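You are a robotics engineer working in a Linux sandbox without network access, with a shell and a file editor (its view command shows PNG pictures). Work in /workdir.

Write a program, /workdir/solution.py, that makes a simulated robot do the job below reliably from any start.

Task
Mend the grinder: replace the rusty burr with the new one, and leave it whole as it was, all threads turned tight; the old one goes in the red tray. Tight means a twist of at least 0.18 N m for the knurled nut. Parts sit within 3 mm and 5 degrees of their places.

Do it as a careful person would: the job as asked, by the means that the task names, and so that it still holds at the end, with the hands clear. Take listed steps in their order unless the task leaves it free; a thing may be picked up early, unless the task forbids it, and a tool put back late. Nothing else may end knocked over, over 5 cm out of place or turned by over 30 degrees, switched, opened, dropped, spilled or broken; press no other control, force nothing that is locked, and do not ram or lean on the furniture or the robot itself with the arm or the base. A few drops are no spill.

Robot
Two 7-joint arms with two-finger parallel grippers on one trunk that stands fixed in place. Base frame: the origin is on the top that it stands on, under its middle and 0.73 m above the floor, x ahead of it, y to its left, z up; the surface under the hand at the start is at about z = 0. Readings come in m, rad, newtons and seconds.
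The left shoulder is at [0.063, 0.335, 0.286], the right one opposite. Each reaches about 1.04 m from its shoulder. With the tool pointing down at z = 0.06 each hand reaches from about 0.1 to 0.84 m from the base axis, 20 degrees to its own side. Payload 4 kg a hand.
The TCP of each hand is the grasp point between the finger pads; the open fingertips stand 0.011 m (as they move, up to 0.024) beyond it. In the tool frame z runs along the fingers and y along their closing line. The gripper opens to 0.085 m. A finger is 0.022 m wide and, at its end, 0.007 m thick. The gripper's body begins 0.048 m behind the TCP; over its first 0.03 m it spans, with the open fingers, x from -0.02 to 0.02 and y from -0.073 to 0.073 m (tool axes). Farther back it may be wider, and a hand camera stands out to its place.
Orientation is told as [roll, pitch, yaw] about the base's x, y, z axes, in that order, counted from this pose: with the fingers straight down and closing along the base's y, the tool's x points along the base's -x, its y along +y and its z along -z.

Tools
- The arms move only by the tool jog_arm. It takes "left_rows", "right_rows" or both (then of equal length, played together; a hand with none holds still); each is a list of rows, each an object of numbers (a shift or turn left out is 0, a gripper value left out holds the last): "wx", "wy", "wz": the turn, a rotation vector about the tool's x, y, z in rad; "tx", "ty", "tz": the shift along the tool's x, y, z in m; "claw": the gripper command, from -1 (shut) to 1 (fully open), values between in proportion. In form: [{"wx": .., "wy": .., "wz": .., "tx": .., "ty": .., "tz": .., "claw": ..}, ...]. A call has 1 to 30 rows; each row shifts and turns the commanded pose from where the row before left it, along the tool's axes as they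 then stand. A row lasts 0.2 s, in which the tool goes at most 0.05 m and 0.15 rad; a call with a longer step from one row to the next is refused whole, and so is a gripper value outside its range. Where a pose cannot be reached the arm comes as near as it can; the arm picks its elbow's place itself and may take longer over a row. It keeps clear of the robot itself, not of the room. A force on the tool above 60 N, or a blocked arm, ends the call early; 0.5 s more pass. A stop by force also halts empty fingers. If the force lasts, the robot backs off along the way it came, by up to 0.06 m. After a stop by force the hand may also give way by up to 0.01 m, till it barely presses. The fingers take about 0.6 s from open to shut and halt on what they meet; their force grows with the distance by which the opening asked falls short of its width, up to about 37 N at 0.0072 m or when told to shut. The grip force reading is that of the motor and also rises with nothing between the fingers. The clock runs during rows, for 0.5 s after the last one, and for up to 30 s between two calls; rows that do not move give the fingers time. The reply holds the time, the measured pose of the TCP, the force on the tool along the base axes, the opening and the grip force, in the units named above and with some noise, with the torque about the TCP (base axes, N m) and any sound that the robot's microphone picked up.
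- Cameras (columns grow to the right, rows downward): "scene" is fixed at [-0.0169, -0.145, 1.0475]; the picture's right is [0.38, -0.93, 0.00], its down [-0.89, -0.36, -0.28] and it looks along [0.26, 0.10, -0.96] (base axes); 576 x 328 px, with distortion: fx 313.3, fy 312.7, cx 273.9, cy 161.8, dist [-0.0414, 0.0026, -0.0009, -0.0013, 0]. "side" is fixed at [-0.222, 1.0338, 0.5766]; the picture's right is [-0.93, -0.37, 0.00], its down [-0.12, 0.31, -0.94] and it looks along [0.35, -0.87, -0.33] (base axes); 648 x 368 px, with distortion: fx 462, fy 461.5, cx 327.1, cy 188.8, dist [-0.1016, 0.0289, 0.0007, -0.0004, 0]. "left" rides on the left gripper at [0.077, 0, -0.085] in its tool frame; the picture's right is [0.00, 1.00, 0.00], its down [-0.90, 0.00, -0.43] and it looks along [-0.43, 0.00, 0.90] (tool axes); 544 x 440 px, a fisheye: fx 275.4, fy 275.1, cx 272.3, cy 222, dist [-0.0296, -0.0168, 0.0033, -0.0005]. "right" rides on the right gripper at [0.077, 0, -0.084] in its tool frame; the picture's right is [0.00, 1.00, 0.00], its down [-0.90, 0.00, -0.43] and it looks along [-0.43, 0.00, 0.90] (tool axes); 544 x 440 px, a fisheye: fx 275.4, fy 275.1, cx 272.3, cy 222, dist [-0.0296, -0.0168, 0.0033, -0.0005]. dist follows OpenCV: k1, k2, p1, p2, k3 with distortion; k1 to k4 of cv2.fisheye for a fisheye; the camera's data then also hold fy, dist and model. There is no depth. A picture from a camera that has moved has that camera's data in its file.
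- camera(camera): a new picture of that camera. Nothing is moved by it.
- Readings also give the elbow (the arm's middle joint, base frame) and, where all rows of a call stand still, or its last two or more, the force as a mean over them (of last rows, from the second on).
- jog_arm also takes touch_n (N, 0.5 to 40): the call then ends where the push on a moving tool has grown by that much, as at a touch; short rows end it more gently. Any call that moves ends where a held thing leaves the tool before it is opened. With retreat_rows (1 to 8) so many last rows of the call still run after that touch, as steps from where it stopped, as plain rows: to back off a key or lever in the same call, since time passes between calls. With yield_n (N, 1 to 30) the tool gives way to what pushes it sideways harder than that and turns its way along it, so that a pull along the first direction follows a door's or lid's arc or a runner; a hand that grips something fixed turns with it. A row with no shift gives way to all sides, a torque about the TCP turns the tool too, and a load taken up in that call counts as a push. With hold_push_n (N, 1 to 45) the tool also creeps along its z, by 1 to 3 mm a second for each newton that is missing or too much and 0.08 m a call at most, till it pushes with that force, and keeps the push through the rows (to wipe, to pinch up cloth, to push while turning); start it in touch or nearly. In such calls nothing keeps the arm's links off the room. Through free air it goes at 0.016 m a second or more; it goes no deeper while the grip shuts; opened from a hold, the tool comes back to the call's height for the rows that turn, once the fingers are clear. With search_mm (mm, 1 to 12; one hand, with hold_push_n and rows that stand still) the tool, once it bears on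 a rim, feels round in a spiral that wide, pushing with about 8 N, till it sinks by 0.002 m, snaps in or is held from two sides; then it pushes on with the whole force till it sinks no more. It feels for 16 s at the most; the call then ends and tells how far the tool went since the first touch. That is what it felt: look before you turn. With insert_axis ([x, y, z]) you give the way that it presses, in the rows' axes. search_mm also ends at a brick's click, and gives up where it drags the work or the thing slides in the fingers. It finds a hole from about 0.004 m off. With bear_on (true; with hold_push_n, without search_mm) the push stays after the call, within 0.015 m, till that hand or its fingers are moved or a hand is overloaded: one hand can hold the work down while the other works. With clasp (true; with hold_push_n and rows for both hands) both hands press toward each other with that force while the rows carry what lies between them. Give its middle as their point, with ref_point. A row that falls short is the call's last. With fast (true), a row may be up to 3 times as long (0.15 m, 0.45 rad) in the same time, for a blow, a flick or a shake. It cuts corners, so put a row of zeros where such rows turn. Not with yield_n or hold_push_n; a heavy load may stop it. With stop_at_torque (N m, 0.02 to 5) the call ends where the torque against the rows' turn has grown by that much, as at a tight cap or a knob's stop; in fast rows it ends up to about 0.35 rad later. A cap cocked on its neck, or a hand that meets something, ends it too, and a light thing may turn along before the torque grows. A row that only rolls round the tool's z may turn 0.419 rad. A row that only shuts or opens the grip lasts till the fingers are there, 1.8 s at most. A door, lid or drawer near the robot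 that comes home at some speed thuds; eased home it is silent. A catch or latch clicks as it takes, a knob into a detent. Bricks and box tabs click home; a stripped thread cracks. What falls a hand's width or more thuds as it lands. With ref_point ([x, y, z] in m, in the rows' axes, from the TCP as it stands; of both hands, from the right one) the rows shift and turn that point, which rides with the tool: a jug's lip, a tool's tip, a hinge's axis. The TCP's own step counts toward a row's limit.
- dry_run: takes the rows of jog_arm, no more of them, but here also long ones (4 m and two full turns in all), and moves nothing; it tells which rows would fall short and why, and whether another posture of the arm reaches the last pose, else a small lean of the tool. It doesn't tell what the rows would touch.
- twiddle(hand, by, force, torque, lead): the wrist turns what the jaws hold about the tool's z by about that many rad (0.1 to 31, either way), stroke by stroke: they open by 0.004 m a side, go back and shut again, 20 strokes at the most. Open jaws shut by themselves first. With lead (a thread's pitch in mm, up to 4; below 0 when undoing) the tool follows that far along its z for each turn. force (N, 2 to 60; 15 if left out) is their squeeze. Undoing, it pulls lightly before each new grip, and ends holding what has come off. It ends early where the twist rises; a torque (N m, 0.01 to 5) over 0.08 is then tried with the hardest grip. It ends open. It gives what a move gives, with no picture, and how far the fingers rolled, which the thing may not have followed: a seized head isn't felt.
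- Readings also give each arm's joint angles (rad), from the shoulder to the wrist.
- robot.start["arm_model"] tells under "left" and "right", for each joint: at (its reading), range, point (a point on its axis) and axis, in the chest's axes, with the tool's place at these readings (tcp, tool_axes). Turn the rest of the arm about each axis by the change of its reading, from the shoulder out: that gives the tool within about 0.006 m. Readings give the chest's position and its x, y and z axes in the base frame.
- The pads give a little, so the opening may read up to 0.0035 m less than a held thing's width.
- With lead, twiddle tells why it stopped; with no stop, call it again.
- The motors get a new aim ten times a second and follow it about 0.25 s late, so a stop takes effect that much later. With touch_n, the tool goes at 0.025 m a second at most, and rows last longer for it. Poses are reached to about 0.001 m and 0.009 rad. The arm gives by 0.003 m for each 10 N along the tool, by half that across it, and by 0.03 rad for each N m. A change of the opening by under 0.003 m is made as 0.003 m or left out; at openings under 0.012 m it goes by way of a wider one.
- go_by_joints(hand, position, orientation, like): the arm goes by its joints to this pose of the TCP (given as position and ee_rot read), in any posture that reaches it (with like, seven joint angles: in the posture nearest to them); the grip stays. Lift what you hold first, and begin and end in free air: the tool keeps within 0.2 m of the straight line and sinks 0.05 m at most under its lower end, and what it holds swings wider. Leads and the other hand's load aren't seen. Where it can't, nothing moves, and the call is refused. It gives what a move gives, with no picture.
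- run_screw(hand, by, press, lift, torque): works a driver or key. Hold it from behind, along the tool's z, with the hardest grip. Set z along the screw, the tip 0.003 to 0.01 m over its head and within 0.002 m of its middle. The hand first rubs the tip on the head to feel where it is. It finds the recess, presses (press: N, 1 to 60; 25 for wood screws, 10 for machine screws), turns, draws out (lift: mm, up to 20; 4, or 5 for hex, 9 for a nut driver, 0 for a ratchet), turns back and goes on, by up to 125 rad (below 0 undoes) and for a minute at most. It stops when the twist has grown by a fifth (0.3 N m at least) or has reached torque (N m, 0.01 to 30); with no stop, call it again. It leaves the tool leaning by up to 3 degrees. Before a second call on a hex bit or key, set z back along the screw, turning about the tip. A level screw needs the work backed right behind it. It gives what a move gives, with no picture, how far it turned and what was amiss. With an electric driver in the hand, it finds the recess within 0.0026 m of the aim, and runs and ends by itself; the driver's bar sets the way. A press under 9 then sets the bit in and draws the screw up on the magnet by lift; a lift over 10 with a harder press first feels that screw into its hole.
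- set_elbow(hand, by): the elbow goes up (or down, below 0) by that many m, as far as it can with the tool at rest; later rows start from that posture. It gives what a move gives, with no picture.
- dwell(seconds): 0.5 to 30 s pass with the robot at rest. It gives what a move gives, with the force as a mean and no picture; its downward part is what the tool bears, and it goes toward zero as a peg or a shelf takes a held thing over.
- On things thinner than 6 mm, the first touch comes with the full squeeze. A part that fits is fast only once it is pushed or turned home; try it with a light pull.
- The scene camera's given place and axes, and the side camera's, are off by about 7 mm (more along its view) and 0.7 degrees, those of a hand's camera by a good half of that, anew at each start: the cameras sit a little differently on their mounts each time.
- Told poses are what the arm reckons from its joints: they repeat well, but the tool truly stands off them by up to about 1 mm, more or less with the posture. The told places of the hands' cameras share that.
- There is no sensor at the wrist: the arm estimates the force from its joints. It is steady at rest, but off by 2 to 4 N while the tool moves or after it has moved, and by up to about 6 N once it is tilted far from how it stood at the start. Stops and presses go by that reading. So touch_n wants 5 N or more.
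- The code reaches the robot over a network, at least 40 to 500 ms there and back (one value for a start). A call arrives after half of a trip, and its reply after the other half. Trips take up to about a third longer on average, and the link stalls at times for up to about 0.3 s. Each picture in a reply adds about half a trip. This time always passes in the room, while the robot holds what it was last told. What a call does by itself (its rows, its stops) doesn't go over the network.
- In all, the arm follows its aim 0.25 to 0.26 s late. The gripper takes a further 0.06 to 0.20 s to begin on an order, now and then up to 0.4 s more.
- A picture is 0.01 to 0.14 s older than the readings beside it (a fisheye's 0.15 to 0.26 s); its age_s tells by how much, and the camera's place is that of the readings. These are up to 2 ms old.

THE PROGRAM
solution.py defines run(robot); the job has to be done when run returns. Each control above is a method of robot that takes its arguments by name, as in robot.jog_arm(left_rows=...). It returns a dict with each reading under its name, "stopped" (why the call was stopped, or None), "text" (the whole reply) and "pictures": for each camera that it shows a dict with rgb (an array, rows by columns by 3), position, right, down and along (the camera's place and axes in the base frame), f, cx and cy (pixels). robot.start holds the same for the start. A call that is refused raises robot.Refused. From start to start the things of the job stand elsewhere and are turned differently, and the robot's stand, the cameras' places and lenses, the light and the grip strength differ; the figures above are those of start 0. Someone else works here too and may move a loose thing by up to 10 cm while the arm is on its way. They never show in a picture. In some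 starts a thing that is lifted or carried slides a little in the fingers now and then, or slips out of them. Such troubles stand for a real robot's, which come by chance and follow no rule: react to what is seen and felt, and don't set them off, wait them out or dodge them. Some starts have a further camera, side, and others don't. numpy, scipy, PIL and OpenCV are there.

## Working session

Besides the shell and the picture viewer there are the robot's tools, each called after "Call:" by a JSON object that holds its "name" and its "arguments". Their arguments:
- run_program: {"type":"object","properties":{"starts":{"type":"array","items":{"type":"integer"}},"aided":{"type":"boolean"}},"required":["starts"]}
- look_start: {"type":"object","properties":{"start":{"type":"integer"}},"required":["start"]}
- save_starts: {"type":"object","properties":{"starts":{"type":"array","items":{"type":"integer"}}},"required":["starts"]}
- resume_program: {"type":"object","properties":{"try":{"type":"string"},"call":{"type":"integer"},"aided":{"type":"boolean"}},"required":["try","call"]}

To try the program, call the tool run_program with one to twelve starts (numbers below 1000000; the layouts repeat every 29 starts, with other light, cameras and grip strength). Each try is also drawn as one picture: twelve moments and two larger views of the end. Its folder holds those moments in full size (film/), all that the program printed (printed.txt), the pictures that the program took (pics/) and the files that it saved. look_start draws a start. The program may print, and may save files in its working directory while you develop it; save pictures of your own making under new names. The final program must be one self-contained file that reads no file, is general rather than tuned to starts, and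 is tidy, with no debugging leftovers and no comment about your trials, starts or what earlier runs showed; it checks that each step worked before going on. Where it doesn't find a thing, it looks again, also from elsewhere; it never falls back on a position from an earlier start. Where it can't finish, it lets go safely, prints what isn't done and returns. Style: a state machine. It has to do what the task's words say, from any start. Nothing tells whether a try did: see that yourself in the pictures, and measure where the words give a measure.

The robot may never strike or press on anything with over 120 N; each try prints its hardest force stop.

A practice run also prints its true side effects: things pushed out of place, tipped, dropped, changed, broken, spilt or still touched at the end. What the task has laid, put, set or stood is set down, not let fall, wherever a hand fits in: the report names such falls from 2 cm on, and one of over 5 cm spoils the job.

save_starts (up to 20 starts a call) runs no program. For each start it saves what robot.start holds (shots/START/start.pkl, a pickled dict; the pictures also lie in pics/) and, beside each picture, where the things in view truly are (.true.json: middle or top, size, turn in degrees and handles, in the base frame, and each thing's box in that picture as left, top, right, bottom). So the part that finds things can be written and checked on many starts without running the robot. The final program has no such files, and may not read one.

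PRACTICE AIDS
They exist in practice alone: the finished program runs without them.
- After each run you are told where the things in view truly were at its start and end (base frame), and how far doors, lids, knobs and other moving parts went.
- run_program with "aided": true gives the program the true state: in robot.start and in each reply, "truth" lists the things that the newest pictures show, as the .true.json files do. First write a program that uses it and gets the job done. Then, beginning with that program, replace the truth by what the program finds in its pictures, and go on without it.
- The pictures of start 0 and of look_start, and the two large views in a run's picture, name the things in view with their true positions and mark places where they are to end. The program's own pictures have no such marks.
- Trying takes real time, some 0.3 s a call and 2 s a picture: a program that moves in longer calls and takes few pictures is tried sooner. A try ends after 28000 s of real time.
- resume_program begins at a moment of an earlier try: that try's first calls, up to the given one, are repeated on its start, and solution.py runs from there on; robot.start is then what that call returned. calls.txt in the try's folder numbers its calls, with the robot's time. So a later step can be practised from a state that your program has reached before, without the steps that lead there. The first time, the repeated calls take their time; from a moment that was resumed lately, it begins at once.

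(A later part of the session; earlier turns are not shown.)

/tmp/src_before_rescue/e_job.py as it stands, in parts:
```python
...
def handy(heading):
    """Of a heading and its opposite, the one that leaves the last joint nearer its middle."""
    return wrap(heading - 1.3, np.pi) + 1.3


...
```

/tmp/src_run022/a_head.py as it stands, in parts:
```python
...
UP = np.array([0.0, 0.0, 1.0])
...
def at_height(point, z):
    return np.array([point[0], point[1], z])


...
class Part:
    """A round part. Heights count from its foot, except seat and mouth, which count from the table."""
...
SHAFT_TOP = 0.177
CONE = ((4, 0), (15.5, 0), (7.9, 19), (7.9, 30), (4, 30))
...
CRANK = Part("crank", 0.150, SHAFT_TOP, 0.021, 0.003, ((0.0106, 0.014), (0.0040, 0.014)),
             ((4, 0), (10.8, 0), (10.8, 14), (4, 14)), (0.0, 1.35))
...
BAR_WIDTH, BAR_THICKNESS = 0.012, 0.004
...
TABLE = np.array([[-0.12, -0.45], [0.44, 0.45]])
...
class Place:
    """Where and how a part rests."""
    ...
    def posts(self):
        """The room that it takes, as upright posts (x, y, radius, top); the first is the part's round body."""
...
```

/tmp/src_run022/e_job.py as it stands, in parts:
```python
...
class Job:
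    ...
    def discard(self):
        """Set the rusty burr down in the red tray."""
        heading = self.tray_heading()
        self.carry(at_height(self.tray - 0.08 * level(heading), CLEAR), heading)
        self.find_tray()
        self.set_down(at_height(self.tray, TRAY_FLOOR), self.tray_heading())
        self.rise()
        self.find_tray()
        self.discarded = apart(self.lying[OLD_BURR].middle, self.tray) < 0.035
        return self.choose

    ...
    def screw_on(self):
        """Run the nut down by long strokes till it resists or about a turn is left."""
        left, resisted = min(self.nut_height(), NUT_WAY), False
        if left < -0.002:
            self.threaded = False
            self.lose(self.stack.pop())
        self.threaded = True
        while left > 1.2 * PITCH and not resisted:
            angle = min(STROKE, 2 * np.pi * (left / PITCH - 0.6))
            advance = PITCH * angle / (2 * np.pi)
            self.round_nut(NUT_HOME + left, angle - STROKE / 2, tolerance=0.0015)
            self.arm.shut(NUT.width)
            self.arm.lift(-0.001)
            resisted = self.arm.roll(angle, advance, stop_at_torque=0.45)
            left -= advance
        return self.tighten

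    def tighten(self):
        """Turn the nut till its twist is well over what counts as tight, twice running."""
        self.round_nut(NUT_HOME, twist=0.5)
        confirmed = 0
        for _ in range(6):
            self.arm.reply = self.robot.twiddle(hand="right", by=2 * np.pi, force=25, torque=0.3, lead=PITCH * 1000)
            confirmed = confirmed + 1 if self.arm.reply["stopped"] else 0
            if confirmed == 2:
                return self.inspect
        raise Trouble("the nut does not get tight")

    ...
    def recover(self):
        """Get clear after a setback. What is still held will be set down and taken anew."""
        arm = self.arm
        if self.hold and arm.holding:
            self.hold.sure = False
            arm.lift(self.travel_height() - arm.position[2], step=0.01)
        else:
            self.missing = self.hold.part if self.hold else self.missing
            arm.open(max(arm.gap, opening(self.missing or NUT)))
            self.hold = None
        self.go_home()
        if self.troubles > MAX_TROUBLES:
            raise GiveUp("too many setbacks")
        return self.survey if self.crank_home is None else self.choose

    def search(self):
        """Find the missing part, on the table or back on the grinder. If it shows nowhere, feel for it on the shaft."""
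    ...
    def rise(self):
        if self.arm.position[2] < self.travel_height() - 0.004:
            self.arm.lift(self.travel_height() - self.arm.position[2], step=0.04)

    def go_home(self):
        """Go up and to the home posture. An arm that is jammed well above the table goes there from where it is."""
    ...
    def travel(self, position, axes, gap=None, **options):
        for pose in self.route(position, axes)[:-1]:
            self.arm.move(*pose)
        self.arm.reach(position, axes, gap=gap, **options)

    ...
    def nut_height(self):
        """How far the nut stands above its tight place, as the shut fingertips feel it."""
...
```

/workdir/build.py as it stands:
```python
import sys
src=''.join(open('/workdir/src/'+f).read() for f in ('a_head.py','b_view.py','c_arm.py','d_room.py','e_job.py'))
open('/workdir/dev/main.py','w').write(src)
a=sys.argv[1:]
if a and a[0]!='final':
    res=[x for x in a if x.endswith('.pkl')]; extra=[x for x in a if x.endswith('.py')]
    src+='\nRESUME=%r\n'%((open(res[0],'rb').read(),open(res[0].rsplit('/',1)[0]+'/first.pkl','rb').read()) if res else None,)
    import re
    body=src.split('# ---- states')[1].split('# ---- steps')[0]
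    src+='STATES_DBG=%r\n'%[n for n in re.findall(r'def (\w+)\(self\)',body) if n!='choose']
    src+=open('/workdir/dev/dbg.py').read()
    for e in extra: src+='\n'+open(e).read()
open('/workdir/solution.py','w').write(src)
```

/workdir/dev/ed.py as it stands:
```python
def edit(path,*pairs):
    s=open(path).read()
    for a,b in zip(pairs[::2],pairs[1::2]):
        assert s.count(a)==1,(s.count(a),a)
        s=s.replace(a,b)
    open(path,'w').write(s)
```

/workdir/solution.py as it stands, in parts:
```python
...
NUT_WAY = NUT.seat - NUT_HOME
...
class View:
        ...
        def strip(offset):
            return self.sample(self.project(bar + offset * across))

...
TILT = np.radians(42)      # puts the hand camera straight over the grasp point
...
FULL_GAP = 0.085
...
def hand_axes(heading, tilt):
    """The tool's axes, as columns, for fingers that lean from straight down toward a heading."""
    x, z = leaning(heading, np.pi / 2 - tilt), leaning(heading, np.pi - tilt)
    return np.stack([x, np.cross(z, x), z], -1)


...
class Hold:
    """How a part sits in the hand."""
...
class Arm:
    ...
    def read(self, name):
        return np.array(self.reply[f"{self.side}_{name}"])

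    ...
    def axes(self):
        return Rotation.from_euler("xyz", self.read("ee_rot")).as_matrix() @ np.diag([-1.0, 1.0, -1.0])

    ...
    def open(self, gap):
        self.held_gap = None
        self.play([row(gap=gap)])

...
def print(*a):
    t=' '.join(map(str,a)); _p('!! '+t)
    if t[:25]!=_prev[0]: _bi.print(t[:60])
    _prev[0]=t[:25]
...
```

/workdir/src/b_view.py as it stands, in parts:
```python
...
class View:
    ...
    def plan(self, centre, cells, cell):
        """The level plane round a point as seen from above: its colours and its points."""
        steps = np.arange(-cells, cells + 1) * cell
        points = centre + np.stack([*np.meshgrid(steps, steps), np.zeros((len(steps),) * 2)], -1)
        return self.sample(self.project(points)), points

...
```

```bash
cd /workdir && awk '/== fit held=nut/{f=1} /== tighten/{exit} f' runs/023_start47/log.txt | cut -c1-215 | grep -vE " (1|2)  \[" | head -50; echo; grep -c "out of reach" runs/02[123]*/log.txt | grep -v ":0"
```

```text
== fit held=nut top=crank call 470
  #471 930s 8  [313.5,-108.6,233.4] h110 t42 F[-1,0,0] g26.0 q[0.9,0.4,1.2,-0.5]
  #472 932s 7  [220.1,0.7,232.1] h115 t42 F[-1,-1,0] g26.0 q[1.4,0.3,1.1,-0.8]
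  #473 v082 knurled nut[0.216,0.01,0.211] y-99.0 t0;
   .gauge [0.2,0.4,-0.0] b-5.8
  #474 933s 3  [222.0,-0.0,209.7] h115 t42 F[-3,-1,2] g26.0 q[1.4,0.4,1.1,-0.7]
  #476 v083 knurled nut[0.217,0.009,0.189] y-99.0 t0;
   .gauge [0.2,0.4,0.0] b-5.8
  #477 938s 14 {touch_n: 5} [221.0,0.4,200.4] h115 t42 F[-1,-1,2] g26.0 q[1.3,0.4,1.1,-0.6] TOUCH
  #478 939s dwel {seconds: 0.5} [220.9,0.4,200.4] h115 t42 F[-1,3,2] g26.0 q[1.3,0.4,1.1,-0.6]
  #480 941s 3  [221.0,-0.0,220.3] h115 t42 F[-3,-1,0] g48.1 q[1.4,0.3,1.1,-0.7]
  #482 v084 knurled nut[0.217,0.01,0.179] y-99.0 t0;
  #483 945s 7  [200.6,43.7,225.1] h115 t0 F[-2,-1,0] g60.0 q[2.1,0.6,1.4,-1.7]
  #484 v085
   .match_on_shaft nut [218.1,8.3,179.4] h0 l0 s0.0 q0.38 e44
== screw_on held=None top=nut call 484
  #487 950s 23 {touch_n: 7} [218.0,8.7,211.4] h115 t-0 F[-3,-1,1] g0.0 q[2.1,0.6,1.4,-1.6] TOUCH
   .nut_height 7.52
  #490 954s 5  [218.1,9.2,219.8] h218 t-0 F[-1,0,1] g35.9 q[1.8,0.3,0.9,-0.2]
  #491 956s 3  [217.3,9.0,198.3] h217 t0 F[-2,0,0] g35.9 q[1.8,0.4,0.9,-0.1]
  #494 962s 14 {stop_at_torque: 0.45} [217.0,9.2,197.8] h20 t-0 F[-2,0,3] g26.4 q[2.1,0.7,1.6,-3.1] >>right hand out of reach,approached as far as the arm can: row 10 (row 10: the arm would meet the robots body; sho
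  #496 970s 24  [216.9,9.3,196.7] h55 t-0 F[-2,-1,1] g36.5 q[1.3,0.3,0.2,3.1] >>right hand out of reach,approached as far as the arm can: row 18 (row 18: joint 5,7 at its end (1 is at the shoulder); short by 0.0 m a
  #500 979s 14 {stop_at_torque: 0.45} [216.7,10.0,196.7] h112 t0 F[-2,-1,3] g26.4 q[2.1,0.7,1.6,-1.5]
  #502 982s 5  [217.5,10.0,195.4] h218 t0 F[-1,1,2] g36.5 q[1.9,0.4,1.0,0.0]
  #506 989s 14 {stop_at_torque: 0.45} [217.5,9.5,196.4] h23 t0 F[-3,1,4] g26.4 q[2.1,0.7,1.6,-3.0] >>right hand out of reach,approached as far as the arm can: row 10 (row 10: the arm would meet the robots body; shor
  #508 997s 24  [216.0,9.4,194.5] h56 t0 F[-2,0,0] g36.5 q[1.3,0.3,0.3,3.1] >>right hand out of reach,approached as far as the arm can: row 18 (row 18: joint 5,7 at its end (1 is at the shoulder); short by 0.001 m a
  #512 1006s 14 {stop_at_torque: 0.45} [217.0,10.0,195.0] h112 t-0 F[-3,-1,4] g26.8 q[2.1,0.7,1.6,-1.5]
  #514 1009s 5  [217.6,10.1,194.3] h218 t0 F[-2,-1,0] g35.5 q[1.9,0.4,1.0,-0.0]
  #518 1017s 14 {stop_at_torque: 0.45} [216.9,9.5,193.8] h20 t0 F[-3,0,4] g26.8 q[2.1,0.7,1.6,-3.1] >>right hand out of reach,approached as far as the arm can: row 10 (row 10: the arm would meet the robots body; sho
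  #520 1025s 23  [215.3,10.0,192.8] h56 t0 F[-2,1,1] g35.9 q[1.3,0.3,0.2,3.1] >>right hand out of reach,approached as far as the arm can: row 18 (row 18: joint 5,7 at its end (1 is at the shoulder); short by 0.002 m
  #524 1034s 13 {stop_at_torque: 0.45} [216.6,10.2,192.6] h134 t0 F[-5,1,4] g26.8 q[2.1,0.7,1.5,-1.1]

runs/023_start46/log.txt:6
runs/023_start47/log.txt:13
runs/023_start50/log.txt:8
```

```bash
cd /workdir && grep -h "twid" runs/0[12]*/log.txt | grep -o "stopped: .*" | cut -c1-120 | sort | uniq -c; grep -h "twid" runs/02[123]*/log.txt | grep -o "fingers rolled: [0-9.]*.*stopped" | awk '{print ($3<1?"<1":($3<3?"<3":">3"))}' | sort | uniq -c; grep -n "twid" runs/022_start36/calls.txt | cut -c1-400
```

```text
     76 stopped: the twist at the wrist rose to the torque asked for
     49 <1
      2 <3
      5 >3
384:384 737.0 s twiddle
385:385 754.4 s twiddle
386:386 766.1 s twiddle
```

```bash
cd /workdir && python - <<'E'
import sys; sys.path.insert(0,'dev')
from ed import edit
edit('src/e_job.py',
'''        left, resisted = min(self.nut_height(), NUT_WAY), False
''','''        self.go_home()
        left, resisted = min(self.nut_height(), NUT_WAY), False
''',
'''confirmed + 1 if self.arm.reply["stopped"] else 0''','''confirmed + 1 if "twist at the wrist rose" in self.arm.reply["text"] else 0''',
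'''"""Turn the nut till its twist is well over what counts as tight, twice running."""''',
'''"""Turn the nut till its twist is well over the 0.18 N m that count as tight, twice running."""''')
E
python build.py final && python - <<'E'
import ast,re,collections
src=open('/workdir/solution.py').read(); t=ast.parse(src)
words=collections.Counter(re.findall(r'[A-Za-z_]\w*',src))
names=set()
for n in ast.walk(t):
    if isinstance(n,(ast.FunctionDef,ast.ClassDef)): names.add(n.name)
    elif isinstance(n,ast.Name) and isinstance(n.ctx,ast.Store): names.add(n.id)
    elif isinstance(n,ast.Attribute) and isinstance(n.ctx,ast.Store): names.add(n.attr)
    elif isinstance(n,ast.alias): names.add(n.asname or n.name)
    elif isinstance(n,ast.arg): names.add(n.arg)
print('used once:',sorted(n for n in names if words[n]<2))
L=src.split('\n'); print(len(L),'lines; >120:',[(i+1,len(l)) for i,l in enumerate(L) if len(l)>120])
print([l.strip() for l in L if re.search(r'open\(|truth|pickle|start ?\d|trial|debug',l) and 'arm.open' not in l])
E
awk 'length>120{print FILENAME":"FNR": "$0}' src/*.py
```

```text
used once: []
1541 lines; >120: [(94, 123), (95, 121), (167, 122), (338, 121), (397, 122), (752, 121), (1176, 122), (1283, 122), (1316, 122), (1427, 122), (1504, 126), (1507, 123)]
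['def open(self, gap):']
src/a_head.py:94: OLD_BURR = Part("rusty burr", 0.070, SHAFT_TOP, 0.015, 0.022, ((0.0041, 0.030), (0.0160, 0.004)), CONE, (0.0, 1.85, np.pi))
src/a_head.py:95: NEW_BURR = Part("new burr", 0.070, SHAFT_TOP, 0.015, 0.022, ((0.0079, 0.030), (0.0040, 0.030)), CONE, (0.0, 1.85, np.pi))
src/a_head.py:167:         """Where to grip it, as columns: the points between the pads, and the turns from the hand's heading to its own."""
src/b_view.py:155:         (now, points), (before, _) = (view.plan(at_height(TABLE.mean(0), 0.012), 230, 0.002) for view in (self, earlier))
src/b_view.py:214:         edges += [(line + (side * BAR_WIDTH + (top + place.axis) * BAR_THICKNESS) / 2, np.tile(place.bar, (len(line), 1)))
src/d_room.py:14:     finger = [(pad, 0.010, 0.011), (pad + 0.004, -0.010, 0.013), (pad / 2 + 0.026, -0.035, 0.02), (0.045, -0.062, 0.025)]
src/e_job.py:386:         """Bring the open fingers down round a part, feeling for the last of the way. Till taken, it counts as missing."""
src/e_job.py:493:         self.travel(at_height(self.axis + self.upright_shift, home + 0.014), hand_axes(handy(self.heading), 0.0), gap=0.0)
src/e_job.py:526:             self.travel(np.array([x, y, 0.30]), hand_axes(np.radians(degrees), TILT), gap=None if self.hold else FULL_GAP)
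src/e_job.py:637:         return posts + ([] if crank_heading is None else Place(CRANK, self.axis + UP * CRANK.seat, crank_heading).posts())
src/e_job.py:714:         return tools[best], axes[best], Hold(part, tilt + tipping, offset, turn, place.lean - tipping, place.spin, sure=False)
src/e_job.py:717:         """A spot near the grinder, and the hand's heading there, with room to set the held part down and take it again."""
```

```bash
cd /workdir && python - <<'E'
import sys; sys.path.insert(0,'dev')
from ed import edit
edit('src/a_head.py',
'''OLD_BURR = Part("rusty burr", 0.070, SHAFT_TOP, 0.015, 0.022, ((0.0041, 0.030), (0.0160, 0.004)), CONE, (0.0, 1.85, np.pi))
NEW_BURR = Part("new burr", 0.070, SHAFT_TOP, 0.015, 0.022, ((0.0079, 0.030), (0.0040, 0.030)), CONE, (0.0, 1.85, np.pi))
''','''NEW_BURR = Part("new burr", 0.070, SHAFT_TOP, 0.015, 0.022, ((0.0079, 0.030), (0.0040, 0.030)),
                CONE, (0.0, 1.85, np.pi))
OLD_BURR = replace(NEW_BURR, name="rusty burr", circles=((0.0041, 0.030), (0.0160, 0.004)))
''',
'''"""Where to grip it, as columns: the points between the pads, and the turns from the hand's heading to its own."""''',
'''"""Its grips, as columns: the points between the pads, and the turns from the hand's heading to its own."""''')
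edit('src/b_view.py',
'''        (now, points), (before, _) = (view.plan(at_height(TABLE.mean(0), 0.012), 230, 0.002) for view in (self, earlier))
''','''        centre = at_height(TABLE.mean(0), 0.012)
        (now, points), (before, _) = (view.plan(centre, 230, 0.002) for view in (self, earlier))
''',
'''        edges += [(line + (side * BAR_WIDTH + (top + place.axis) * BAR_THICKNESS) / 2, np.tile(place.bar, (len(line), 1)))
''','''        lengthwise = np.tile(place.bar, (len(line), 1))
        edges += [(line + (side * BAR_WIDTH + (top + place.axis) * BAR_THICKNESS) / 2, lengthwise)
''')
edit('src/d_room.py',
'''(pad + 0.004, -0.010, 0.013), (pad / 2 + 0.026, -0.035, 0.02), (0.045, -0.062, 0.025)]''',
'''(pad + 0.004, -0.010, 0.013),
              (pad / 2 + 0.026, -0.035, 0.02), (0.045, -0.062, 0.025)]''')
edit('src/e_job.py',
'''"""Bring the open fingers down round a part, feeling for the last of the way. Till taken, it counts as missing."""''',
'''"""Bring the open fingers down round a part, feeling their way. Till it is taken, it counts as missing."""''',
'''        self.rise()
        self.travel(at_height(self.axis + self.upright_shift, home + 0.014), hand_axes(handy(self.heading), 0.0), gap=0.0)
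''','''        above = at_height(self.axis + self.upright_shift, home + 0.014)
        self.rise()
        self.travel(above, hand_axes(handy(self.heading), 0.0), gap=0.0)
''',
'''            self.travel(np.array([x, y, 0.30]), hand_axes(np.radians(degrees), TILT), gap=None if self.hold else FULL_GAP)
''','''            axes = hand_axes(np.radians(degrees), TILT)
            self.travel(np.array([x, y, 0.30]), axes, gap=None if self.hold else FULL_GAP)
''',
'''        return posts + ([] if crank_heading is None else Place(CRANK, self.axis + UP * CRANK.seat, crank_heading).posts())
''','''        if crank_heading is not None:
            posts += Place(CRANK, self.axis + UP * CRANK.seat, crank_heading).posts()
        return posts
''',
'''        return tools[best], axes[best], Hold(part, tilt + tipping, offset, turn, place.lean - tipping, place.spin, sure=False)
''','''        hold = Hold(part, tilt + tipping, offset, turn, place.lean - tipping, place.spin, sure=False)
        return tools[best], axes[best], hold
''',
'''"""A spot near the grinder, and the hand's heading there, with room to set the held part down and take it again."""''',
'''"""A spot near the grinder, and a heading, with room to set the held part down and take it again."""''')
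E
python build.py final && awk 'length>120' solution.py | wc -l && python /tmp/t9.py 2>&1 | tail -4; python -c "
import sys; sys.path.insert(0,'/workdir'); import solution as s; print(s.OLD_BURR, s.OLD_BURR.radius, s.NEW_BURR is not s.OLD_BURR)"; rm -rf __pycache__; md5sum solution.py; cp solution.py /tmp/final_v1.py; rm -rf /tmp/src_final_v1; cp -r src /tmp/src_final_v1
```

```text
0
crank [0.075 0.229 0.029] [239. -22. -22. 180.  77.] -> [0.15 0.06 0.  ] -20 axis [-0.92  0.33  0.22] bar 71 tcp z 29
crank [ 0.28  -0.132  0.027] [59. -5. 68.  0.  4.] -> [ 0.21 -0.14  0.  ] -100 axis [-0.01 -0.07  1.  ] bar 173 tcp z 36
crank [ 0.245 -0.183  0.029] [ 51. -22. -22. 180.  77.] -> [ 0.35 -0.12  0.  ] -50 axis [-0.63  0.75  0.22] bar -141 tcp z 29
put the rusty burr in the red tray, fit the new burr, fit the ring burr, fit the hopper, fit the lid, fit the crank, fit the nut, tighten and check the nut
Part(name='rusty burr', seat=0.07, mouth=0.177, width=0.015, hold=0.022, circles=((0.0041, 0.03), (0.016, 0.004)), profile=((4, 0), (15.5, 0), (7.9, 19), (7.9, 30), (4, 30)), leans=(0.0, 1.85, 3.141592653589793)) 0.0155 True
a92827f53156bdf6b1164685fba9101b  solution.py
```

Call:
{"name": "run_program", "arguments": {"starts": [1015,2046,3077,4108,5139,6170,7201,8232,9263,10294,11325,12356]}}

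```text
start 1015: the program ran to its end; ended at 809 s after 416 calls; force stops 0; side effects: none; picture: runs/024_start1015/film.png
truly, at the start (base frame, m): iron spice grinder middle [0.316, 0.079, 0.089], turned 14.0 degrees; new burr middle [0.214, 0.279, 0.019], turned -103.0 degrees; ring burr middle [0.316, 0.079, 0.082], turned 14.0 degrees; brass hopper middle [0.316, 0.079, 0.112], turned 14.0 degrees; hopper lid middle [0.316, 0.079, 0.14], turned 14.0 degrees; grinder crank middle [0.352, 0.088, 0.17], turned 14.0 degrees; knurled nut middle [0.316, 0.079, 0.172], turned 14.0 degrees; scrap top [0.196, -0.305, 0.004], turned -62.0 degrees; grinder leaflet middle [0.548, -0.032, 0.303], turned -91.0 degrees; coffee mill drawer middle [0.59, 0.243, 0.214], slid to -0.0 (shut 0.0, open 0.07); coffee mill middle [0.59, 0.27, 0.253], turned 0.0 degrees; coffee mill crank middle [0.648, 0.27, 0.358], turned to -0.0 degrees (shut 0.0, open 360.0); blue spares dish middle [0.214, 0.279, 0.006], turned -103.0 degrees; pepper mill crank middle [0.585, 0.51, 0.314], turned to 0.0 degrees (shut 0.0, open 360.0); pepper mill middle [0.55, 0.51, 0.23], turned 0.0 degrees; sponge middle [0.72, 0.17, 0.186], turned 170.0 degrees
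truly, at the end (base frame, m): iron spice grinder middle [0.316, 0.079, 0.089], turned 14.0 degrees; new burr middle [0.315, 0.079, 0.085], turned -93.0 degrees; ring burr middle [0.315, 0.08, 0.082], turned 13.0 degrees; brass hopper middle [0.316, 0.079, 0.112], turned 12.0 degrees; hopper lid middle [0.316, 0.079, 0.14], turned 12.0 degrees; grinder crank middle [0.352, 0.089, 0.17], turned 15.0 degrees; knurled nut middle [0.316, 0.079, 0.172], turned 168.0 degrees; rusty burr middle [0.196, -0.315, 0.019], turned 53.0 degrees; scrap top [0.196, -0.305, 0.004], turned -62.0 degrees; grinder leaflet middle [0.548, -0.032, 0.303], turned -91.0 degrees; coffee mill drawer middle [0.59, 0.243, 0.214], slid to -0.0 (shut 0.0, open 0.07); coffee mill middle [0.59, 0.27, 0.253], turned 0.0 degrees; coffee mill crank middle [0.648, 0.27, 0.358], turned to -0.0 degrees (shut 0.0, open 360.0); blue spares dish middle [0.214, 0.279, 0.006], turned -103.0 degrees; sponge middle [0.72, 0.17, 0.186], turned 170.0 degrees
truly, parts that move: coffee mill drawer slides from 0 (shut) to 70 (open) mm: -0 at the start, -0 to -0 on the way, -0 at the end; coffee mill crank turns from 0 (shut) to 360 (open) degrees: -0 at the start, -0 to -0 on the way, -0 at the end; pepper mill crank turns from 0 (shut) to 360 (open) degrees: 0 at the start, 0 to 0 on the way, 0 at the end
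done

start 2046: the program ran to its end; ended at 740 s after 410 calls; force stops 0; side effects: none; picture: runs/024_start2046/film.png
truly, at the start (base frame, m): iron spice grinder middle [0.289, 0.103, 0.089], turned 90.0 degrees; new burr middle [0.197, 0.247, 0.019], turned -87.0 degrees; ring burr middle [0.289, 0.103, 0.082], turned 90.0 degrees; brass hopper middle [0.289, 0.103, 0.112], turned 90.0 degrees; hopper lid middle [0.289, 0.103, 0.14], turned 90.0 degrees; grinder crank middle [0.289, 0.141, 0.17], turned 90.0 degrees; knurled nut middle [0.289, 0.103, 0.172], turned 90.0 degrees; scrap top [0.192, -0.282, 0.004], turned -107.0 degrees; grinder leaflet middle [0.557, -0.025, 0.303], turned -90.0 degrees; coffee mill crank middle [0.648, 0.27, 0.358], turned to -0.0 degrees (shut 0.0, open 360.0); coffee mill drawer middle [0.59, 0.243, 0.214], slid to -0.0 (shut 0.0, open 0.07); coffee mill middle [0.59, 0.27, 0.253], turned 0.0 degrees; pepper mill crank middle [0.585, 0.51, 0.314], turned to 0.0 degrees (shut 0.0, open 360.0); pepper mill middle [0.55, 0.51, 0.23], turned 0.0 degrees; blue spares dish middle [0.197, 0.247, 0.006], turned -87.0 degrees
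truly, at the end (base frame, m): iron spice grinder middle [0.289, 0.103, 0.089], turned 90.0 degrees; new burr middle [0.288, 0.103, 0.085], turned -67.0 degrees; ring burr middle [0.288, 0.103, 0.082], turned 90.0 degrees; brass hopper middle [0.288, 0.103, 0.112], turned 91.0 degrees; hopper lid middle [0.289, 0.102, 0.14], turned 95.0 degrees; grinder crank middle [0.288, 0.14, 0.17], turned 91.0 degrees; knurled nut middle [0.289, 0.103, 0.172], turned -124.0 degrees; rusty burr middle [0.189, -0.285, 0.019], turned 130.0 degrees; scrap top [0.192, -0.282, 0.004], turned -107.0 degrees; grinder leaflet middle [0.557, -0.025, 0.303], turned -90.0 degrees; coffee mill drawer middle [0.59, 0.243, 0.214], slid to -0.0 (shut 0.0, open 0.07); blue spares dish middle [0.197, 0.247, 0.006], turned -87.0 degrees; coffee mill middle [0.59, 0.27, 0.253], turned 0.0 degrees; coffee mill crank middle [0.648, 0.27, 0.358], turned to -0.0 degrees (shut 0.0, open 360.0)
truly, parts that move: coffee mill crank turns from 0 (shut) to 360 (open) degrees: -0 at the start, -0 to -0 on the way, -0 at the end; coffee mill drawer slides from 0 (shut) to 70 (open) mm: -0 at the start, -0 to -0 on the way, -0 at the end; pepper mill crank turns from 0 (shut) to 360 (open) degrees: 0 at the start, 0 to 0 on the way, 0 at the end
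done

start 3077: the program ran to its end; ended at 721 s after 401 calls; force stops 0; side effects: none; picture: runs/024_start3077/film.png
truly, at the start (base frame, m): iron spice grinder middle [0.318, -0.028, 0.089], turned 107.0 degrees; new burr middle [0.224, 0.248, 0.019], turned -105.0 degrees; ring burr middle [0.318, -0.028, 0.082], turned 107.0 degrees; brass hopper middle [0.318, -0.028, 0.112], turned 107.0 degrees; hopper lid middle [0.318, -0.028, 0.14], turned 107.0 degrees; grinder crank middle [0.306, 0.008, 0.17], turned 107.0 degrees; knurled nut middle [0.318, -0.028, 0.172], turned 107.0 degrees; scrap top [0.209, -0.283, 0.004], turned -108.0 degrees; grinder leaflet middle [0.549, -0.026, 0.303], turned -90.0 degrees; coffee mill crank middle [0.648, 0.27, 0.358], turned to -0.0 degrees (shut 0.0, open 360.0); coffee mill middle [0.59, 0.27, 0.253], turned 0.0 degrees; red tray middle [0.209, -0.283, 0.011], turned -108.0 degrees
truly, at the end (base frame, m): iron spice grinder middle [0.318, -0.029, 0.089], turned 108.0 degrees; new burr middle [0.318, -0.029, 0.085], turned -93.0 degrees; ring burr middle [0.318, -0.029, 0.082], turned 108.0 degrees; brass hopper middle [0.318, -0.029, 0.112], turned 107.0 degrees; hopper lid middle [0.319, -0.029, 0.14], turned 108.0 degrees; grinder crank middle [0.306, 0.007, 0.17], turned 108.0 degrees; knurled nut middle [0.318, -0.029, 0.172], turned -86.0 degrees; rusty burr middle [0.205, -0.287, 0.019], turned 147.0 degrees; scrap top [0.209, -0.283, 0.004], turned -108.0 degrees; grinder leaflet middle [0.549, -0.026, 0.303], turned -90.0 degrees; coffee mill drawer middle [0.59, 0.243, 0.214], slid to -0.0 (shut 0.0, open 0.07); red tray middle [0.209, -0.283, 0.011], turned -108.0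 degrees; coffee mill middle [0.59, 0.27, 0.253], turned 0.0 degrees; blue spares dish middle [0.224, 0.248, 0.006], turned -105.0 degrees; coffee mill crank middle [0.648, 0.27, 0.358], turned to -0.0 degrees (shut 0.0, open 360.0)
truly, parts that move: coffee mill crank turns from 0 (shut) to 360 (open) degrees: -0 at the start, -0 to -0 on the way, -0 at the end; coffee mill drawer slides from 0 (shut) to 70 (open) mm: -0 at the start, -0 to -0 on the way, -0 at the end
done

start 4108: the program ran to its end; ended at 874 s after 501 calls; force stops 0; side effects: none; picture: runs/024_start4108/film.png
truly, at the start (base frame, m): iron spice grinder middle [0.277, 0.051, 0.089], turned 68.0 degrees; new burr middle [0.219, 0.224, 0.019], turned -109.0 degrees; ring burr middle [0.277, 0.051, 0.082], turned 68.0 degrees; brass hopper middle [0.277, 0.051, 0.112], turned 68.0 degrees; hopper lid middle [0.277, 0.051, 0.14], turned 68.0 degrees; grinder crank middle [0.291, 0.086, 0.17], turned 68.0 degrees; knurled nut middle [0.277, 0.051, 0.172], turned 68.0 degrees; scrap top [0.191, -0.272, 0.004], turned -88.0 degrees; coffee mill drawer middle [0.59, 0.243, 0.214], slid to -0.0 (shut 0.0, open 0.07); coffee mill middle [0.59, 0.27, 0.253], turned 0.0 degrees; coffee mill crank middle [0.648, 0.27, 0.358], turned to -0.0 degrees (shut 0.0, open 360.0); grinder leaflet middle [0.557, -0.025, 0.303], turned -90.0 degrees; sponge middle [0.72, 0.17, 0.186], turned 170.0 degrees; pepper mill crank middle [0.585, 0.51, 0.314], turned to 0.0 degrees (shut 0.0, open 360.0); pepper mill middle [0.55, 0.51, 0.23], turned 0.0 degrees; blue spares dish middle [0.219, 0.224, 0.006], turned -109.0 degrees
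truly, at the end (base frame, m): iron spice grinder middle [0.277, 0.051, 0.089], turned 69.0 degrees; new burr middle [0.277, 0.051, 0.085], turned -139.0 degrees; ring burr middle [0.277, 0.051, 0.082], turned 165.0 degrees; brass hopper middle [0.277, 0.051, 0.112], turned 69.0 degrees; hopper lid middle [0.277, 0.052, 0.14], turned 72.0 degrees; grinder crank middle [0.291, 0.086, 0.17], turned 68.0 degrees; knurled nut middle [0.277, 0.051, 0.172], turned -138.0 degrees; rusty burr middle [0.189, -0.275, 0.019], turned 109.0 degrees; scrap top [0.191, -0.272, 0.004], turned -88.0 degrees; grinder leaflet middle [0.557, -0.025, 0.303], turned -90.0 degrees; blue spares dish middle [0.219, 0.224, 0.006], turned -109.0 degrees; coffee mill drawer middle [0.59, 0.243, 0.214], slid to -0.0 (shut 0.0, open 0.07); coffee mill middle [0.59, 0.27, 0.253], turned 0.0 degrees; coffee mill crank middle [0.648, 0.27, 0.358], turned to -0.0 degrees (shut 0.0, open 360.0)
truly, parts that move: coffee mill drawer slides from 0 (shut) to 70 (open) mm: -0 at the start, -0 to -0 on the way, -0 at the end; coffee mill crank turns from 0 (shut) to 360 (open) degrees: -0 at the start, -0 to -0 on the way, -0 at the end; pepper mill crank turns from 0 (shut) to 360 (open) degrees: 0 at the start, 0 to 0 on the way, 0 at the end
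pick_up: the fingers shut to 0 mm, not 45 mm
done

start 5139: the program ran to its end; ended at 955 s after 509 calls; force stops 0; side effects: none; picture: runs/024_start5139/film.png
truly, at the start (base frame, m): iron spice grinder middle [0.279, 0.005, 0.089], turned 92.0 degrees; new burr middle [0.255, 0.25, 0.019], turned -78.0 degrees; ring burr middle [0.279, 0.005, 0.082], turned 92.0 degrees; brass hopper middle [0.279, 0.005, 0.112], turned 92.0 degrees; hopper lid middle [0.279, 0.005, 0.14], turned 92.0 degrees; grinder crank middle [0.278, 0.043, 0.17], turned 92.0 degrees; knurled nut middle [0.279, 0.005, 0.172], turned 92.0 degrees; scrap top [0.248, -0.276, 0.004], turned -113.0 degrees; grinder leaflet middle [0.603, -0.03, 0.303], turned -89.0 degrees; coffee mill drawer middle [0.64, 0.243, 0.214], slid to -0.0 (shut 0.0, open 0.07); coffee mill middle [0.64, 0.27, 0.253], turned 0.0 degrees; red tray middle [0.248, -0.276, 0.011], turned -113.0 degrees; coffee mill crank middle [0.698, 0.27, 0.358], turned to -0.0 degrees (shut 0.0, open 360.0); blue spares dish middle [0.255, 0.25, 0.006], turned -78.0 degrees
truly, at the end (base frame, m): iron spice grinder middle [0.278, 0.006, 0.089], turned 92.0 degrees; new burr middle [0.278, 0.006, 0.085], turned -79.0 degrees; ring burr middle [0.278, 0.006, 0.082], turned 96.0 degrees; brass hopper middle [0.279, 0.006, 0.112], turned 97.0 degrees; hopper lid middle [0.278, 0.006, 0.14], turned 93.0 degrees; grinder crank middle [0.277, 0.043, 0.17], turned 92.0 degrees; knurled nut middle [0.278, 0.006, 0.172], turned -113.0 degrees; rusty burr middle [0.245, -0.276, 0.019], turned 123.0 degrees; scrap top [0.248, -0.276, 0.004], turned -113.0 degrees; grinder leaflet middle [0.603,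 -0.03, 0.303], turned -89.0 degrees; blue spares dish middle [0.256, 0.252, 0.006], turned -78.0 degrees; red tray middle [0.248, -0.276, 0.011], turned -113.0 degrees; coffee mill drawer middle [0.64, 0.243, 0.214], slid to -0.0 (shut 0.0, open 0.07)
truly, parts that move: coffee mill drawer slides from 0 (shut) to 70 (open) mm: -0 at the start, -0 to -0 on the way, -0 at the end; coffee mill crank turns from 0 (shut) to 360 (open) degrees: -0 at the start, -0 to -0 on the way, -0 at the end
fit: the part left the fingers
done

start 6170: the program ran to its end; ended at 808 s after 440 calls; force stops 0; side effects: none; picture: runs/024_start6170/film.png
truly, at the start (base frame, m): iron spice grinder middle [0.308, 0.056, 0.089], turned 69.0 degrees; new burr middle [0.27, 0.232, 0.019], turned -107.0 degrees; ring burr middle [0.308, 0.056, 0.082], turned 69.0 degrees; brass hopper middle [0.308, 0.056, 0.112], turned 69.0 degrees; hopper lid middle [0.308, 0.056, 0.14], turned 69.0 degrees; grinder crank middle [0.321, 0.091, 0.17], turned 69.0 degrees; knurled nut middle [0.308, 0.056, 0.172], turned 69.0 degrees; scrap top [0.191, -0.283, 0.004], turned -83.0 degrees; grinder leaflet middle [0.607, -0.025, 0.303], turned -90.0 degrees; coffee mill drawer middle [0.64, 0.243, 0.214], slid to -0.0 (shut 0.0, open 0.07); coffee mill crank middle [0.698, 0.27, 0.358], turned to -0.0 degrees (shut 0.0, open 360.0); coffee mill middle [0.64, 0.27, 0.253], turned 0.0 degrees; red tray middle [0.191, -0.283, 0.011], turned -83.0 degrees; blue spares dish middle [0.27, 0.232, 0.006], turned -107.0 degrees
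truly, at the end (base frame, m): iron spice grinder middle [0.308, 0.056, 0.089], turned 69.0 degrees; new burr middle [0.308, 0.056, 0.085], turned -135.0 degrees; ring burr middle [0.308, 0.056, 0.082], turned 66.0 degrees; brass hopper middle [0.308, 0.057, 0.112], turned 72.0 degrees; hopper lid middle [0.308, 0.056, 0.14], turned 52.0 degrees; grinder crank middle [0.322, 0.091, 0.17], turned 69.0 degrees; knurled nut middle [0.308, 0.056, 0.172], turned -141.0 degrees; rusty burr middle [0.188, -0.284, 0.019], turned 111.0 degrees; scrap top [0.191, -0.283, 0.004], turned -83.0 degrees; grinder leaflet middle [0.607, -0.025, 0.303], turned -90.0 degrees; blue spares dish middle [0.27, 0.232, 0.006], turned -107.0 degrees; coffee mill drawer middle [0.64, 0.243, 0.214], slid to -0.0 (shut 0.0, open 0.07); coffee mill middle [0.64, 0.27, 0.253], turned 0.0 degrees; coffee mill crank middle [0.698, 0.27, 0.358], turned to -0.0 degrees (shut 0.0, open 360.0)
truly, parts that move: coffee mill drawer slides from 0 (shut) to 70 (open) mm: -0 at the start, -0 to -0 on the way, -0 at the end; coffee mill crank turns from 0 (shut) to 360 (open) degrees: -0 at the start, -0 to -0 on the way, -0 at the end
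put_aside: the part left the fingers
done

start 7201: the program ran to its end; ended at 823 s after 403 calls; force stops 0; side effects: none; picture: runs/024_start7201/film.png
truly, at the start (base frame, m): iron spice grinder middle [0.252, 0.045, 0.089], turned 93.0 degrees; new burr middle [0.222, 0.245, 0.019], turned -86.0 degrees; ring burr middle [0.252, 0.045, 0.082], turned 93.0 degrees; brass hopper middle [0.252, 0.045, 0.112], turned 93.0 degrees; hopper lid middle [0.252, 0.045, 0.14], turned 93.0 degrees; grinder crank middle [0.25, 0.083, 0.17], turned 93.0 degrees; knurled nut middle [0.252, 0.045, 0.172], turned 93.0 degrees; scrap top [0.193, -0.293, 0.004], turned -85.0 degrees; grinder leaflet middle [0.557, -0.025, 0.303], turned -90.0 degrees; coffee mill drawer middle [0.59, 0.243, 0.214], slid to -0.0 (shut 0.0, open 0.07); coffee mill crank middle [0.648, 0.27, 0.358], turned to -0.0 degrees (shut 0.0, open 360.0); coffee mill middle [0.59, 0.27, 0.253], turned 0.0 degrees; blue spares dish middle [0.222, 0.245, 0.006], turned -86.0 degrees; pepper mill crank middle [0.585, 0.51, 0.314], turned to 0.0 degrees (shut 0.0, open 360.0); pepper mill middle [0.55, 0.51, 0.23], turned 0.0 degrees; sponge middle [0.72, 0.17, 0.186], turned 170.0 degrees
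truly, at the end (base frame, m): iron spice grinder middle [0.252, 0.044, 0.089], turned 93.0 degrees; new burr middle [0.252, 0.044, 0.085], turned -93.0 degrees; ring burr middle [0.252, 0.044, 0.082], turned 106.0 degrees; brass hopper middle [0.252, 0.044, 0.112], turned 92.0 degrees; hopper lid middle [0.252, 0.044, 0.14], turned 95.0 degrees; grinder crank middle [0.251, 0.081, 0.17], turned 92.0 degrees; knurled nut middle [0.252, 0.044, 0.172], turned -113.0 degrees; rusty burr middle [0.19, -0.295, 0.019], turned 128.0 degrees; scrap top [0.193, -0.293, 0.004], turned -85.0 degrees; grinder leaflet middle [0.557, -0.025, 0.303], turned -90.0 degrees; blue spares dish middle [0.222, 0.245, 0.006], turned -86.0 degrees; coffee mill drawer middle [0.59, 0.243, 0.214], slid to -0.0 (shut 0.0, open 0.07); coffee mill middle [0.59, 0.27, 0.253], turned 0.0 degrees
truly, parts that move: coffee mill drawer slides from 0 (shut) to 70 (open) mm: -0 at the start, -0 to -0 on the way, -0 at the end; coffee mill crank turns from 0 (shut) to 360 (open) degrees: -0 at the start, -0 to -0 on the way, -0 at the end; pepper mill crank turns from 0 (shut) to 360 (open) degrees: 0 at the start, 0 to 0 on the way, 0 at the end
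done

start 8232: the program ran to its end; ended at 864 s after 415 calls; force stops 0; side effects: none; picture: runs/024_start8232/film.png
truly, at the start (base frame, m): iron spice grinder middle [0.228, 0.0, 0.089], turned 93.0 degrees; new burr middle [0.19, 0.24, 0.019], turned -90.0 degrees; ring burr middle [0.228, 0.0, 0.082], turned 93.0 degrees; brass hopper middle [0.228, 0.0, 0.112], turned 93.0 degrees; hopper lid middle [0.228, 0.0, 0.14], turned 93.0 degrees; grinder crank middle [0.225, 0.038, 0.17], turned 93.0 degrees; knurled nut middle [0.228, 0.0, 0.172], turned 93.0 degrees; scrap top [0.195, -0.309, 0.004], turned -89.0 degrees; grinder leaflet middle [0.557, -0.025, 0.303], turned -90.0 degrees; coffee mill crank middle [0.648, 0.27, 0.358], turned to -0.0 degrees (shut 0.0, open 360.0); coffee mill drawer middle [0.59, 0.243, 0.214], slid to -0.0 (shut 0.0, open 0.07); coffee mill middle [0.59, 0.27, 0.253], turned 0.0 degrees; red tray middle [0.195, -0.309, 0.011], turned -89.0 degrees
truly, at the end (base frame, m): iron spice grinder middle [0.228, 0.001, 0.089], turned 94.0 degrees; new burr middle [0.228, 0.001, 0.085], turned -89.0 degrees; ring burr middle [0.228, 0.0, 0.082], turned 98.0 degrees; brass hopper middle [0.228, 0.001, 0.112], turned 94.0 degrees; hopper lid middle [0.229, 0.0, 0.14], turned 98.0 degrees; grinder crank middle [0.226, 0.038, 0.17], turned 94.0 degrees; knurled nut middle [0.228, 0.001, 0.172], turned -111.0 degrees; rusty burr middle [0.191, -0.31, 0.019], turned 128.0 degrees; scrap top [0.195, -0.309, 0.004], turned -89.0 degrees; grinder leaflet middle [0.557, -0.025, 0.303], turned -90.0 degrees; blue spares dish middle [0.19, 0.24, 0.006], turned -90.0 degrees; red tray middle [0.195, -0.309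, 0.011], turned -89.0 degrees; coffee mill drawer middle [0.59, 0.243, 0.214], slid to -0.0 (shut 0.0, open 0.07)
truly, parts that move: coffee mill crank turns from 0 (shut) to 360 (open) degrees: -0 at the start, -0 to -0 on the way, -0 at the end; coffee mill drawer slides from 0 (shut) to 70 (open) mm: -0 at the start, -0 to -0 on the way, -0 at the end
done

start 9263: the program ran to its end; ended at 697 s after 443 calls; force stops 0; side effects: none; picture: runs/024_start9263/film.png
truly, at the start (base frame, m): iron spice grinder middle [0.229, 0.014, 0.089], turned 88.0 degrees; new burr middle [0.204, 0.244, 0.019], turned -107.0 degrees; ring burr middle [0.229, 0.014, 0.082], turned 88.0 degrees; brass hopper middle [0.229, 0.014, 0.112], turned 88.0 degrees; hopper lid middle [0.229, 0.014, 0.14], turned 88.0 degrees; grinder crank middle [0.23, 0.052, 0.17], turned 88.0 degrees; knurled nut middle [0.229, 0.014, 0.172], turned 88.0 degrees; scrap top [0.185, -0.3, 0.004], turned -102.0 degrees; grinder leaflet middle [0.555, -0.035, 0.303], turned -90.0 degrees; coffee mill drawer middle [0.59, 0.243, 0.214], slid to -0.0 (shut 0.0, open 0.07); coffee mill middle [0.59, 0.27, 0.253], turned 0.0 degrees; coffee mill crank middle [0.648, 0.27, 0.358], turned to -0.0 degrees (shut 0.0, open 360.0); sponge middle [0.72, 0.17, 0.186], turned 170.0 degrees; blue spares dish middle [0.204, 0.244, 0.006], turned -107.0 degrees; red tray middle [0.185, -0.3, 0.011], turned -102.0 degrees
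truly, at the end (base frame, m): iron spice grinder middle [0.23, 0.015, 0.089], turned 89.0 degrees; new burr middle [0.23, 0.016, 0.085], turned -94.0 degrees; ring burr middle [0.23, 0.016, 0.082], turned 89.0 degrees; brass hopper middle [0.23, 0.016, 0.112], turned 95.0 degrees; hopper lid middle [0.23, 0.016, 0.14], turned 93.0 degrees; grinder crank middle [0.232, 0.053, 0.17], turned 87.0 degrees; knurled nut middle [0.23, 0.015, 0.172], turned -125.0 degrees; rusty burr middle [0.182, -0.3, 0.019], turned 129.0 degrees; scrap top [0.185, -0.3, 0.004], turned -102.0 degrees; grinder leaflet middle [0.555, -0.035, 0.303], turned -90.0 degrees; blue spares dish middle [0.204, 0.244, 0.006], turned -107.0 degrees; coffee mill drawer middle [0.59, 0.243, 0.214], slid to -0.0 (shut 0.0, open 0.07); red tray middle [0.185, -0.3, 0.011], turned -102.0 degrees
truly, parts that move: coffee mill drawer slides from 0 (shut) to 70 (open) mm: -0 at the start, -0 to -0 on the way, -0 at the end; coffee mill crank turns from 0 (shut) to 360 (open) degrees: -0 at the start, -0 to -0 on the way, -0 at the end
done

start 10294: the program ran to its end; ended at 731 s after 403 calls; force stops 0; side effects: none; picture: runs/024_start10294/film.png
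truly, at the start (base frame, m): iron spice grinder middle [0.215, -0.005, 0.089], turned 90.0 degrees; new burr middle [0.221, 0.288, 0.019], turned -69.0 degrees; ring burr middle [0.215, -0.005, 0.082], turned 90.0 degrees; brass hopper middle [0.215, -0.005, 0.112], turned 90.0 degrees; hopper lid middle [0.215, -0.005, 0.14], turned 90.0 degrees; grinder crank middle [0.215, 0.032, 0.17], turned 90.0 degrees; knurled nut middle [0.215, -0.005, 0.172], turned 90.0 degrees; scrap top [0.208, -0.268, 0.004], turned -76.0 degrees; grinder leaflet middle [0.551, -0.036, 0.303], turned -90.0 degrees; coffee mill drawer middle [0.59, 0.243, 0.214], slid to -0.0 (shut 0.0, open 0.07); coffee mill crank middle [0.648, 0.27, 0.358], turned to -0.0 degrees (shut 0.0, open 360.0); coffee mill middle [0.59, 0.27, 0.253], turned 0.0 degrees
truly, at the end (base frame, m): iron spice grinder middle [0.215, -0.006, 0.089], turned 91.0 degrees; new burr middle [0.215, -0.006, 0.085], turned -81.0 degrees; ring burr middle [0.216, -0.006, 0.082], turned 92.0 degrees; brass hopper middle [0.215, -0.006, 0.112], turned 90.0 degrees; hopper lid middle [0.215, -0.006, 0.14], turned 90.0 degrees; grinder crank middle [0.215, 0.031, 0.17], turned 89.0 degrees; knurled nut middle [0.215, -0.006, 0.172], turned -121.0 degrees; rusty burr middle [0.205, -0.27, 0.019], turned 127.0 degrees; scrap top [0.208, -0.268, 0.004], turned -76.0 degrees; grinder leaflet middle [0.551, -0.036, 0.303], turned -90.0 degrees; red tray middle [0.208, -0.268, 0.011], turned -76.0 degrees; blue spares dish middle [0.221, 0.288, 0.006], turned -69.0 degrees
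truly, parts that move: coffee mill drawer slides from 0 (shut) to 70 (open) mm: -0 at the start, -0 to -0 on the way, -0 at the end; coffee mill crank turns from 0 (shut) to 360 (open) degrees: -0 at the start, -0 to -0 on the way, -0 at the end; pepper mill crank turns from 0 (shut) to 360 (open) degrees: 0 at the start, 0 to 0 on the way, 0 at the end
done

start 11325: the program ran to its end; ended at 742 s after 449 calls; force stops 0; side effects: none; picture: runs/024_start11325/film.png
truly, at the start (base frame, m): iron spice grinder middle [0.316, 0.051, 0.089], turned 127.0 degrees; new burr middle [0.224, 0.245, 0.019], turned -82.0 degrees; ring burr middle [0.316, 0.051, 0.082], turned 127.0 degrees; brass hopper middle [0.316, 0.051, 0.112], turned 127.0 degrees; hopper lid middle [0.316, 0.051, 0.14], turned 127.0 degrees; grinder crank middle [0.294, 0.081, 0.17], turned 127.0 degrees; knurled nut middle [0.316, 0.051, 0.172], turned 127.0 degrees; scrap top [0.199, -0.273, 0.004], turned -61.0 degrees; coffee mill drawer middle [0.59, 0.243, 0.214], slid to -0.0 (shut 0.0, open 0.07); coffee mill crank middle [0.648, 0.27, 0.358], turned to -0.0 degrees (shut 0.0, open 360.0); coffee mill middle [0.59, 0.27, 0.253], turned 0.0 degrees; grinder leaflet middle [0.557, -0.025, 0.303], turned -90.0 degrees; sponge middle [0.72, 0.17, 0.186], turned 170.0 degrees; pepper mill crank middle [0.585, 0.51, 0.314], turned to 0.0 degrees (shut 0.0, open 360.0); pepper mill middle [0.55, 0.51, 0.23], turned 0.0 degrees; blue spares dish middle [0.224, 0.245, 0.006], turned -82.0 degrees
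truly, at the end (base frame, m): iron spice grinder middle [0.316, 0.051, 0.089], turned 127.0 degrees; new burr middle [0.316, 0.052, 0.085], turned -67.0 degrees; ring burr middle [0.316, 0.052, 0.082], turned 128.0 degrees; brass hopper middle [0.317, 0.051, 0.112], turned 147.0 degrees; hopper lid middle [0.316, 0.051, 0.14], turned 126.0 degrees; grinder crank middle [0.293, 0.081, 0.17], turned 128.0 degrees; knurled nut middle [0.316, 0.051, 0.172], turned -88.0 degrees; rusty burr middle [0.196, -0.274, 0.019], turned 171.0 degrees; scrap top [0.199, -0.273, 0.004], turned -61.0 degrees; grinder leaflet middle [0.557, -0.025, 0.303], turned -90.0 degrees; coffee mill drawer middle [0.59, 0.243, 0.214], slid to -0.0 (shut 0.0, open 0.07); coffee mill middle [0.59, 0.27, 0.253], turned 0.0 degrees; blue spares dish middle [0.224, 0.245, 0.006], turned -82.0 degrees; coffee mill crank middle [0.648, 0.27, 0.358], turned to -0.0 degrees (shut 0.0, open 360.0); sponge middle [0.72, 0.17, 0.186], turned 170.0 degrees
truly, parts that move: coffee mill drawer slides from 0 (shut) to 70 (open) mm: -0 at the start, -0 to -0 on the way, -0 at the end; coffee mill crank turns from 0 (shut) to 360 (open) degrees: -0 at the start, -0 to -0 on the way, -0 at the end; pepper mill crank turns from 0 (shut) to 360 (open) degrees: 0 at the start, 0 to 0 on the way, 0 at the end
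pick_up: the hopper is not where it was
done

start 12356: the program ran to its end; ended at 711 s after 407 calls; force stops 0; side effects: none; picture: runs/024_start12356/film.png
truly, at the start (base frame, m): iron spice grinder middle [0.215, -0.005, 0.089], turned 90.0 degrees; new burr middle [0.204, 0.248, 0.019], turned -75.0 degrees; ring burr middle [0.215, -0.005, 0.082], turned 90.0 degrees; brass hopper middle [0.215, -0.005, 0.112], turned 90.0 degrees; hopper lid middle [0.215, -0.005, 0.14], turned 90.0 degrees; grinder crank middle [0.215, 0.033, 0.17], turned 90.0 degrees; knurled nut middle [0.215, -0.005, 0.172], turned 90.0 degrees; scrap top [0.206, -0.269, 0.004], turned -104.0 degrees; grinder leaflet middle [0.557, -0.025, 0.303], turned -90.0 degrees; coffee mill drawer middle [0.59, 0.243, 0.214], slid to -0.0 (shut 0.0, open 0.07); coffee mill crank middle [0.648, 0.27, 0.358], turned to -0.0 degrees (shut 0.0, open 360.0); coffee mill middle [0.59, 0.27, 0.253], turned 0.0 degrees; sponge middle [0.72, 0.17, 0.186], turned 170.0 degrees; red tray middle [0.206, -0.269, 0.011], turned -104.0 degrees; blue spares dish middle [0.204, 0.248, 0.006], turned -75.0 degrees
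truly, at the end (base frame, m): iron spice grinder middle [0.214, -0.005, 0.089], turned 91.0 degrees; new burr middle [0.214, -0.005, 0.085], turned -81.0 degrees; ring burr middle [0.213, -0.006, 0.082], turned 93.0 degrees; brass hopper middle [0.213, -0.006, 0.112], turned 91.0 degrees; hopper lid middle [0.213, -0.006, 0.14], turned 97.0 degrees; grinder crank middle [0.213, 0.032, 0.17], turned 92.0 degrees; knurled nut middle [0.214, -0.005, 0.172], turned -122.0 degrees; rusty burr middle [0.203, -0.272, 0.019], turned 128.0 degrees; scrap top [0.206, -0.269, 0.004], turned -104.0 degrees; grinder leaflet middle [0.557, -0.025, 0.303], turned -90.0 degrees; blue spares dish middle [0.204, 0.248, 0.006], turned -75.0 degrees; red tray middle [0.206, -0.269, 0.011], turned -104.0 degrees
truly, parts that move: coffee mill drawer slides from 0 (shut) to 70 (open) mm: -0 at the start, -0 to -0 on the way, -0 at the end; coffee mill crank turns from 0 (shut) to 360 (open) degrees: -0 at the start, -0 to -0 on the way, -0 at the end
done
```

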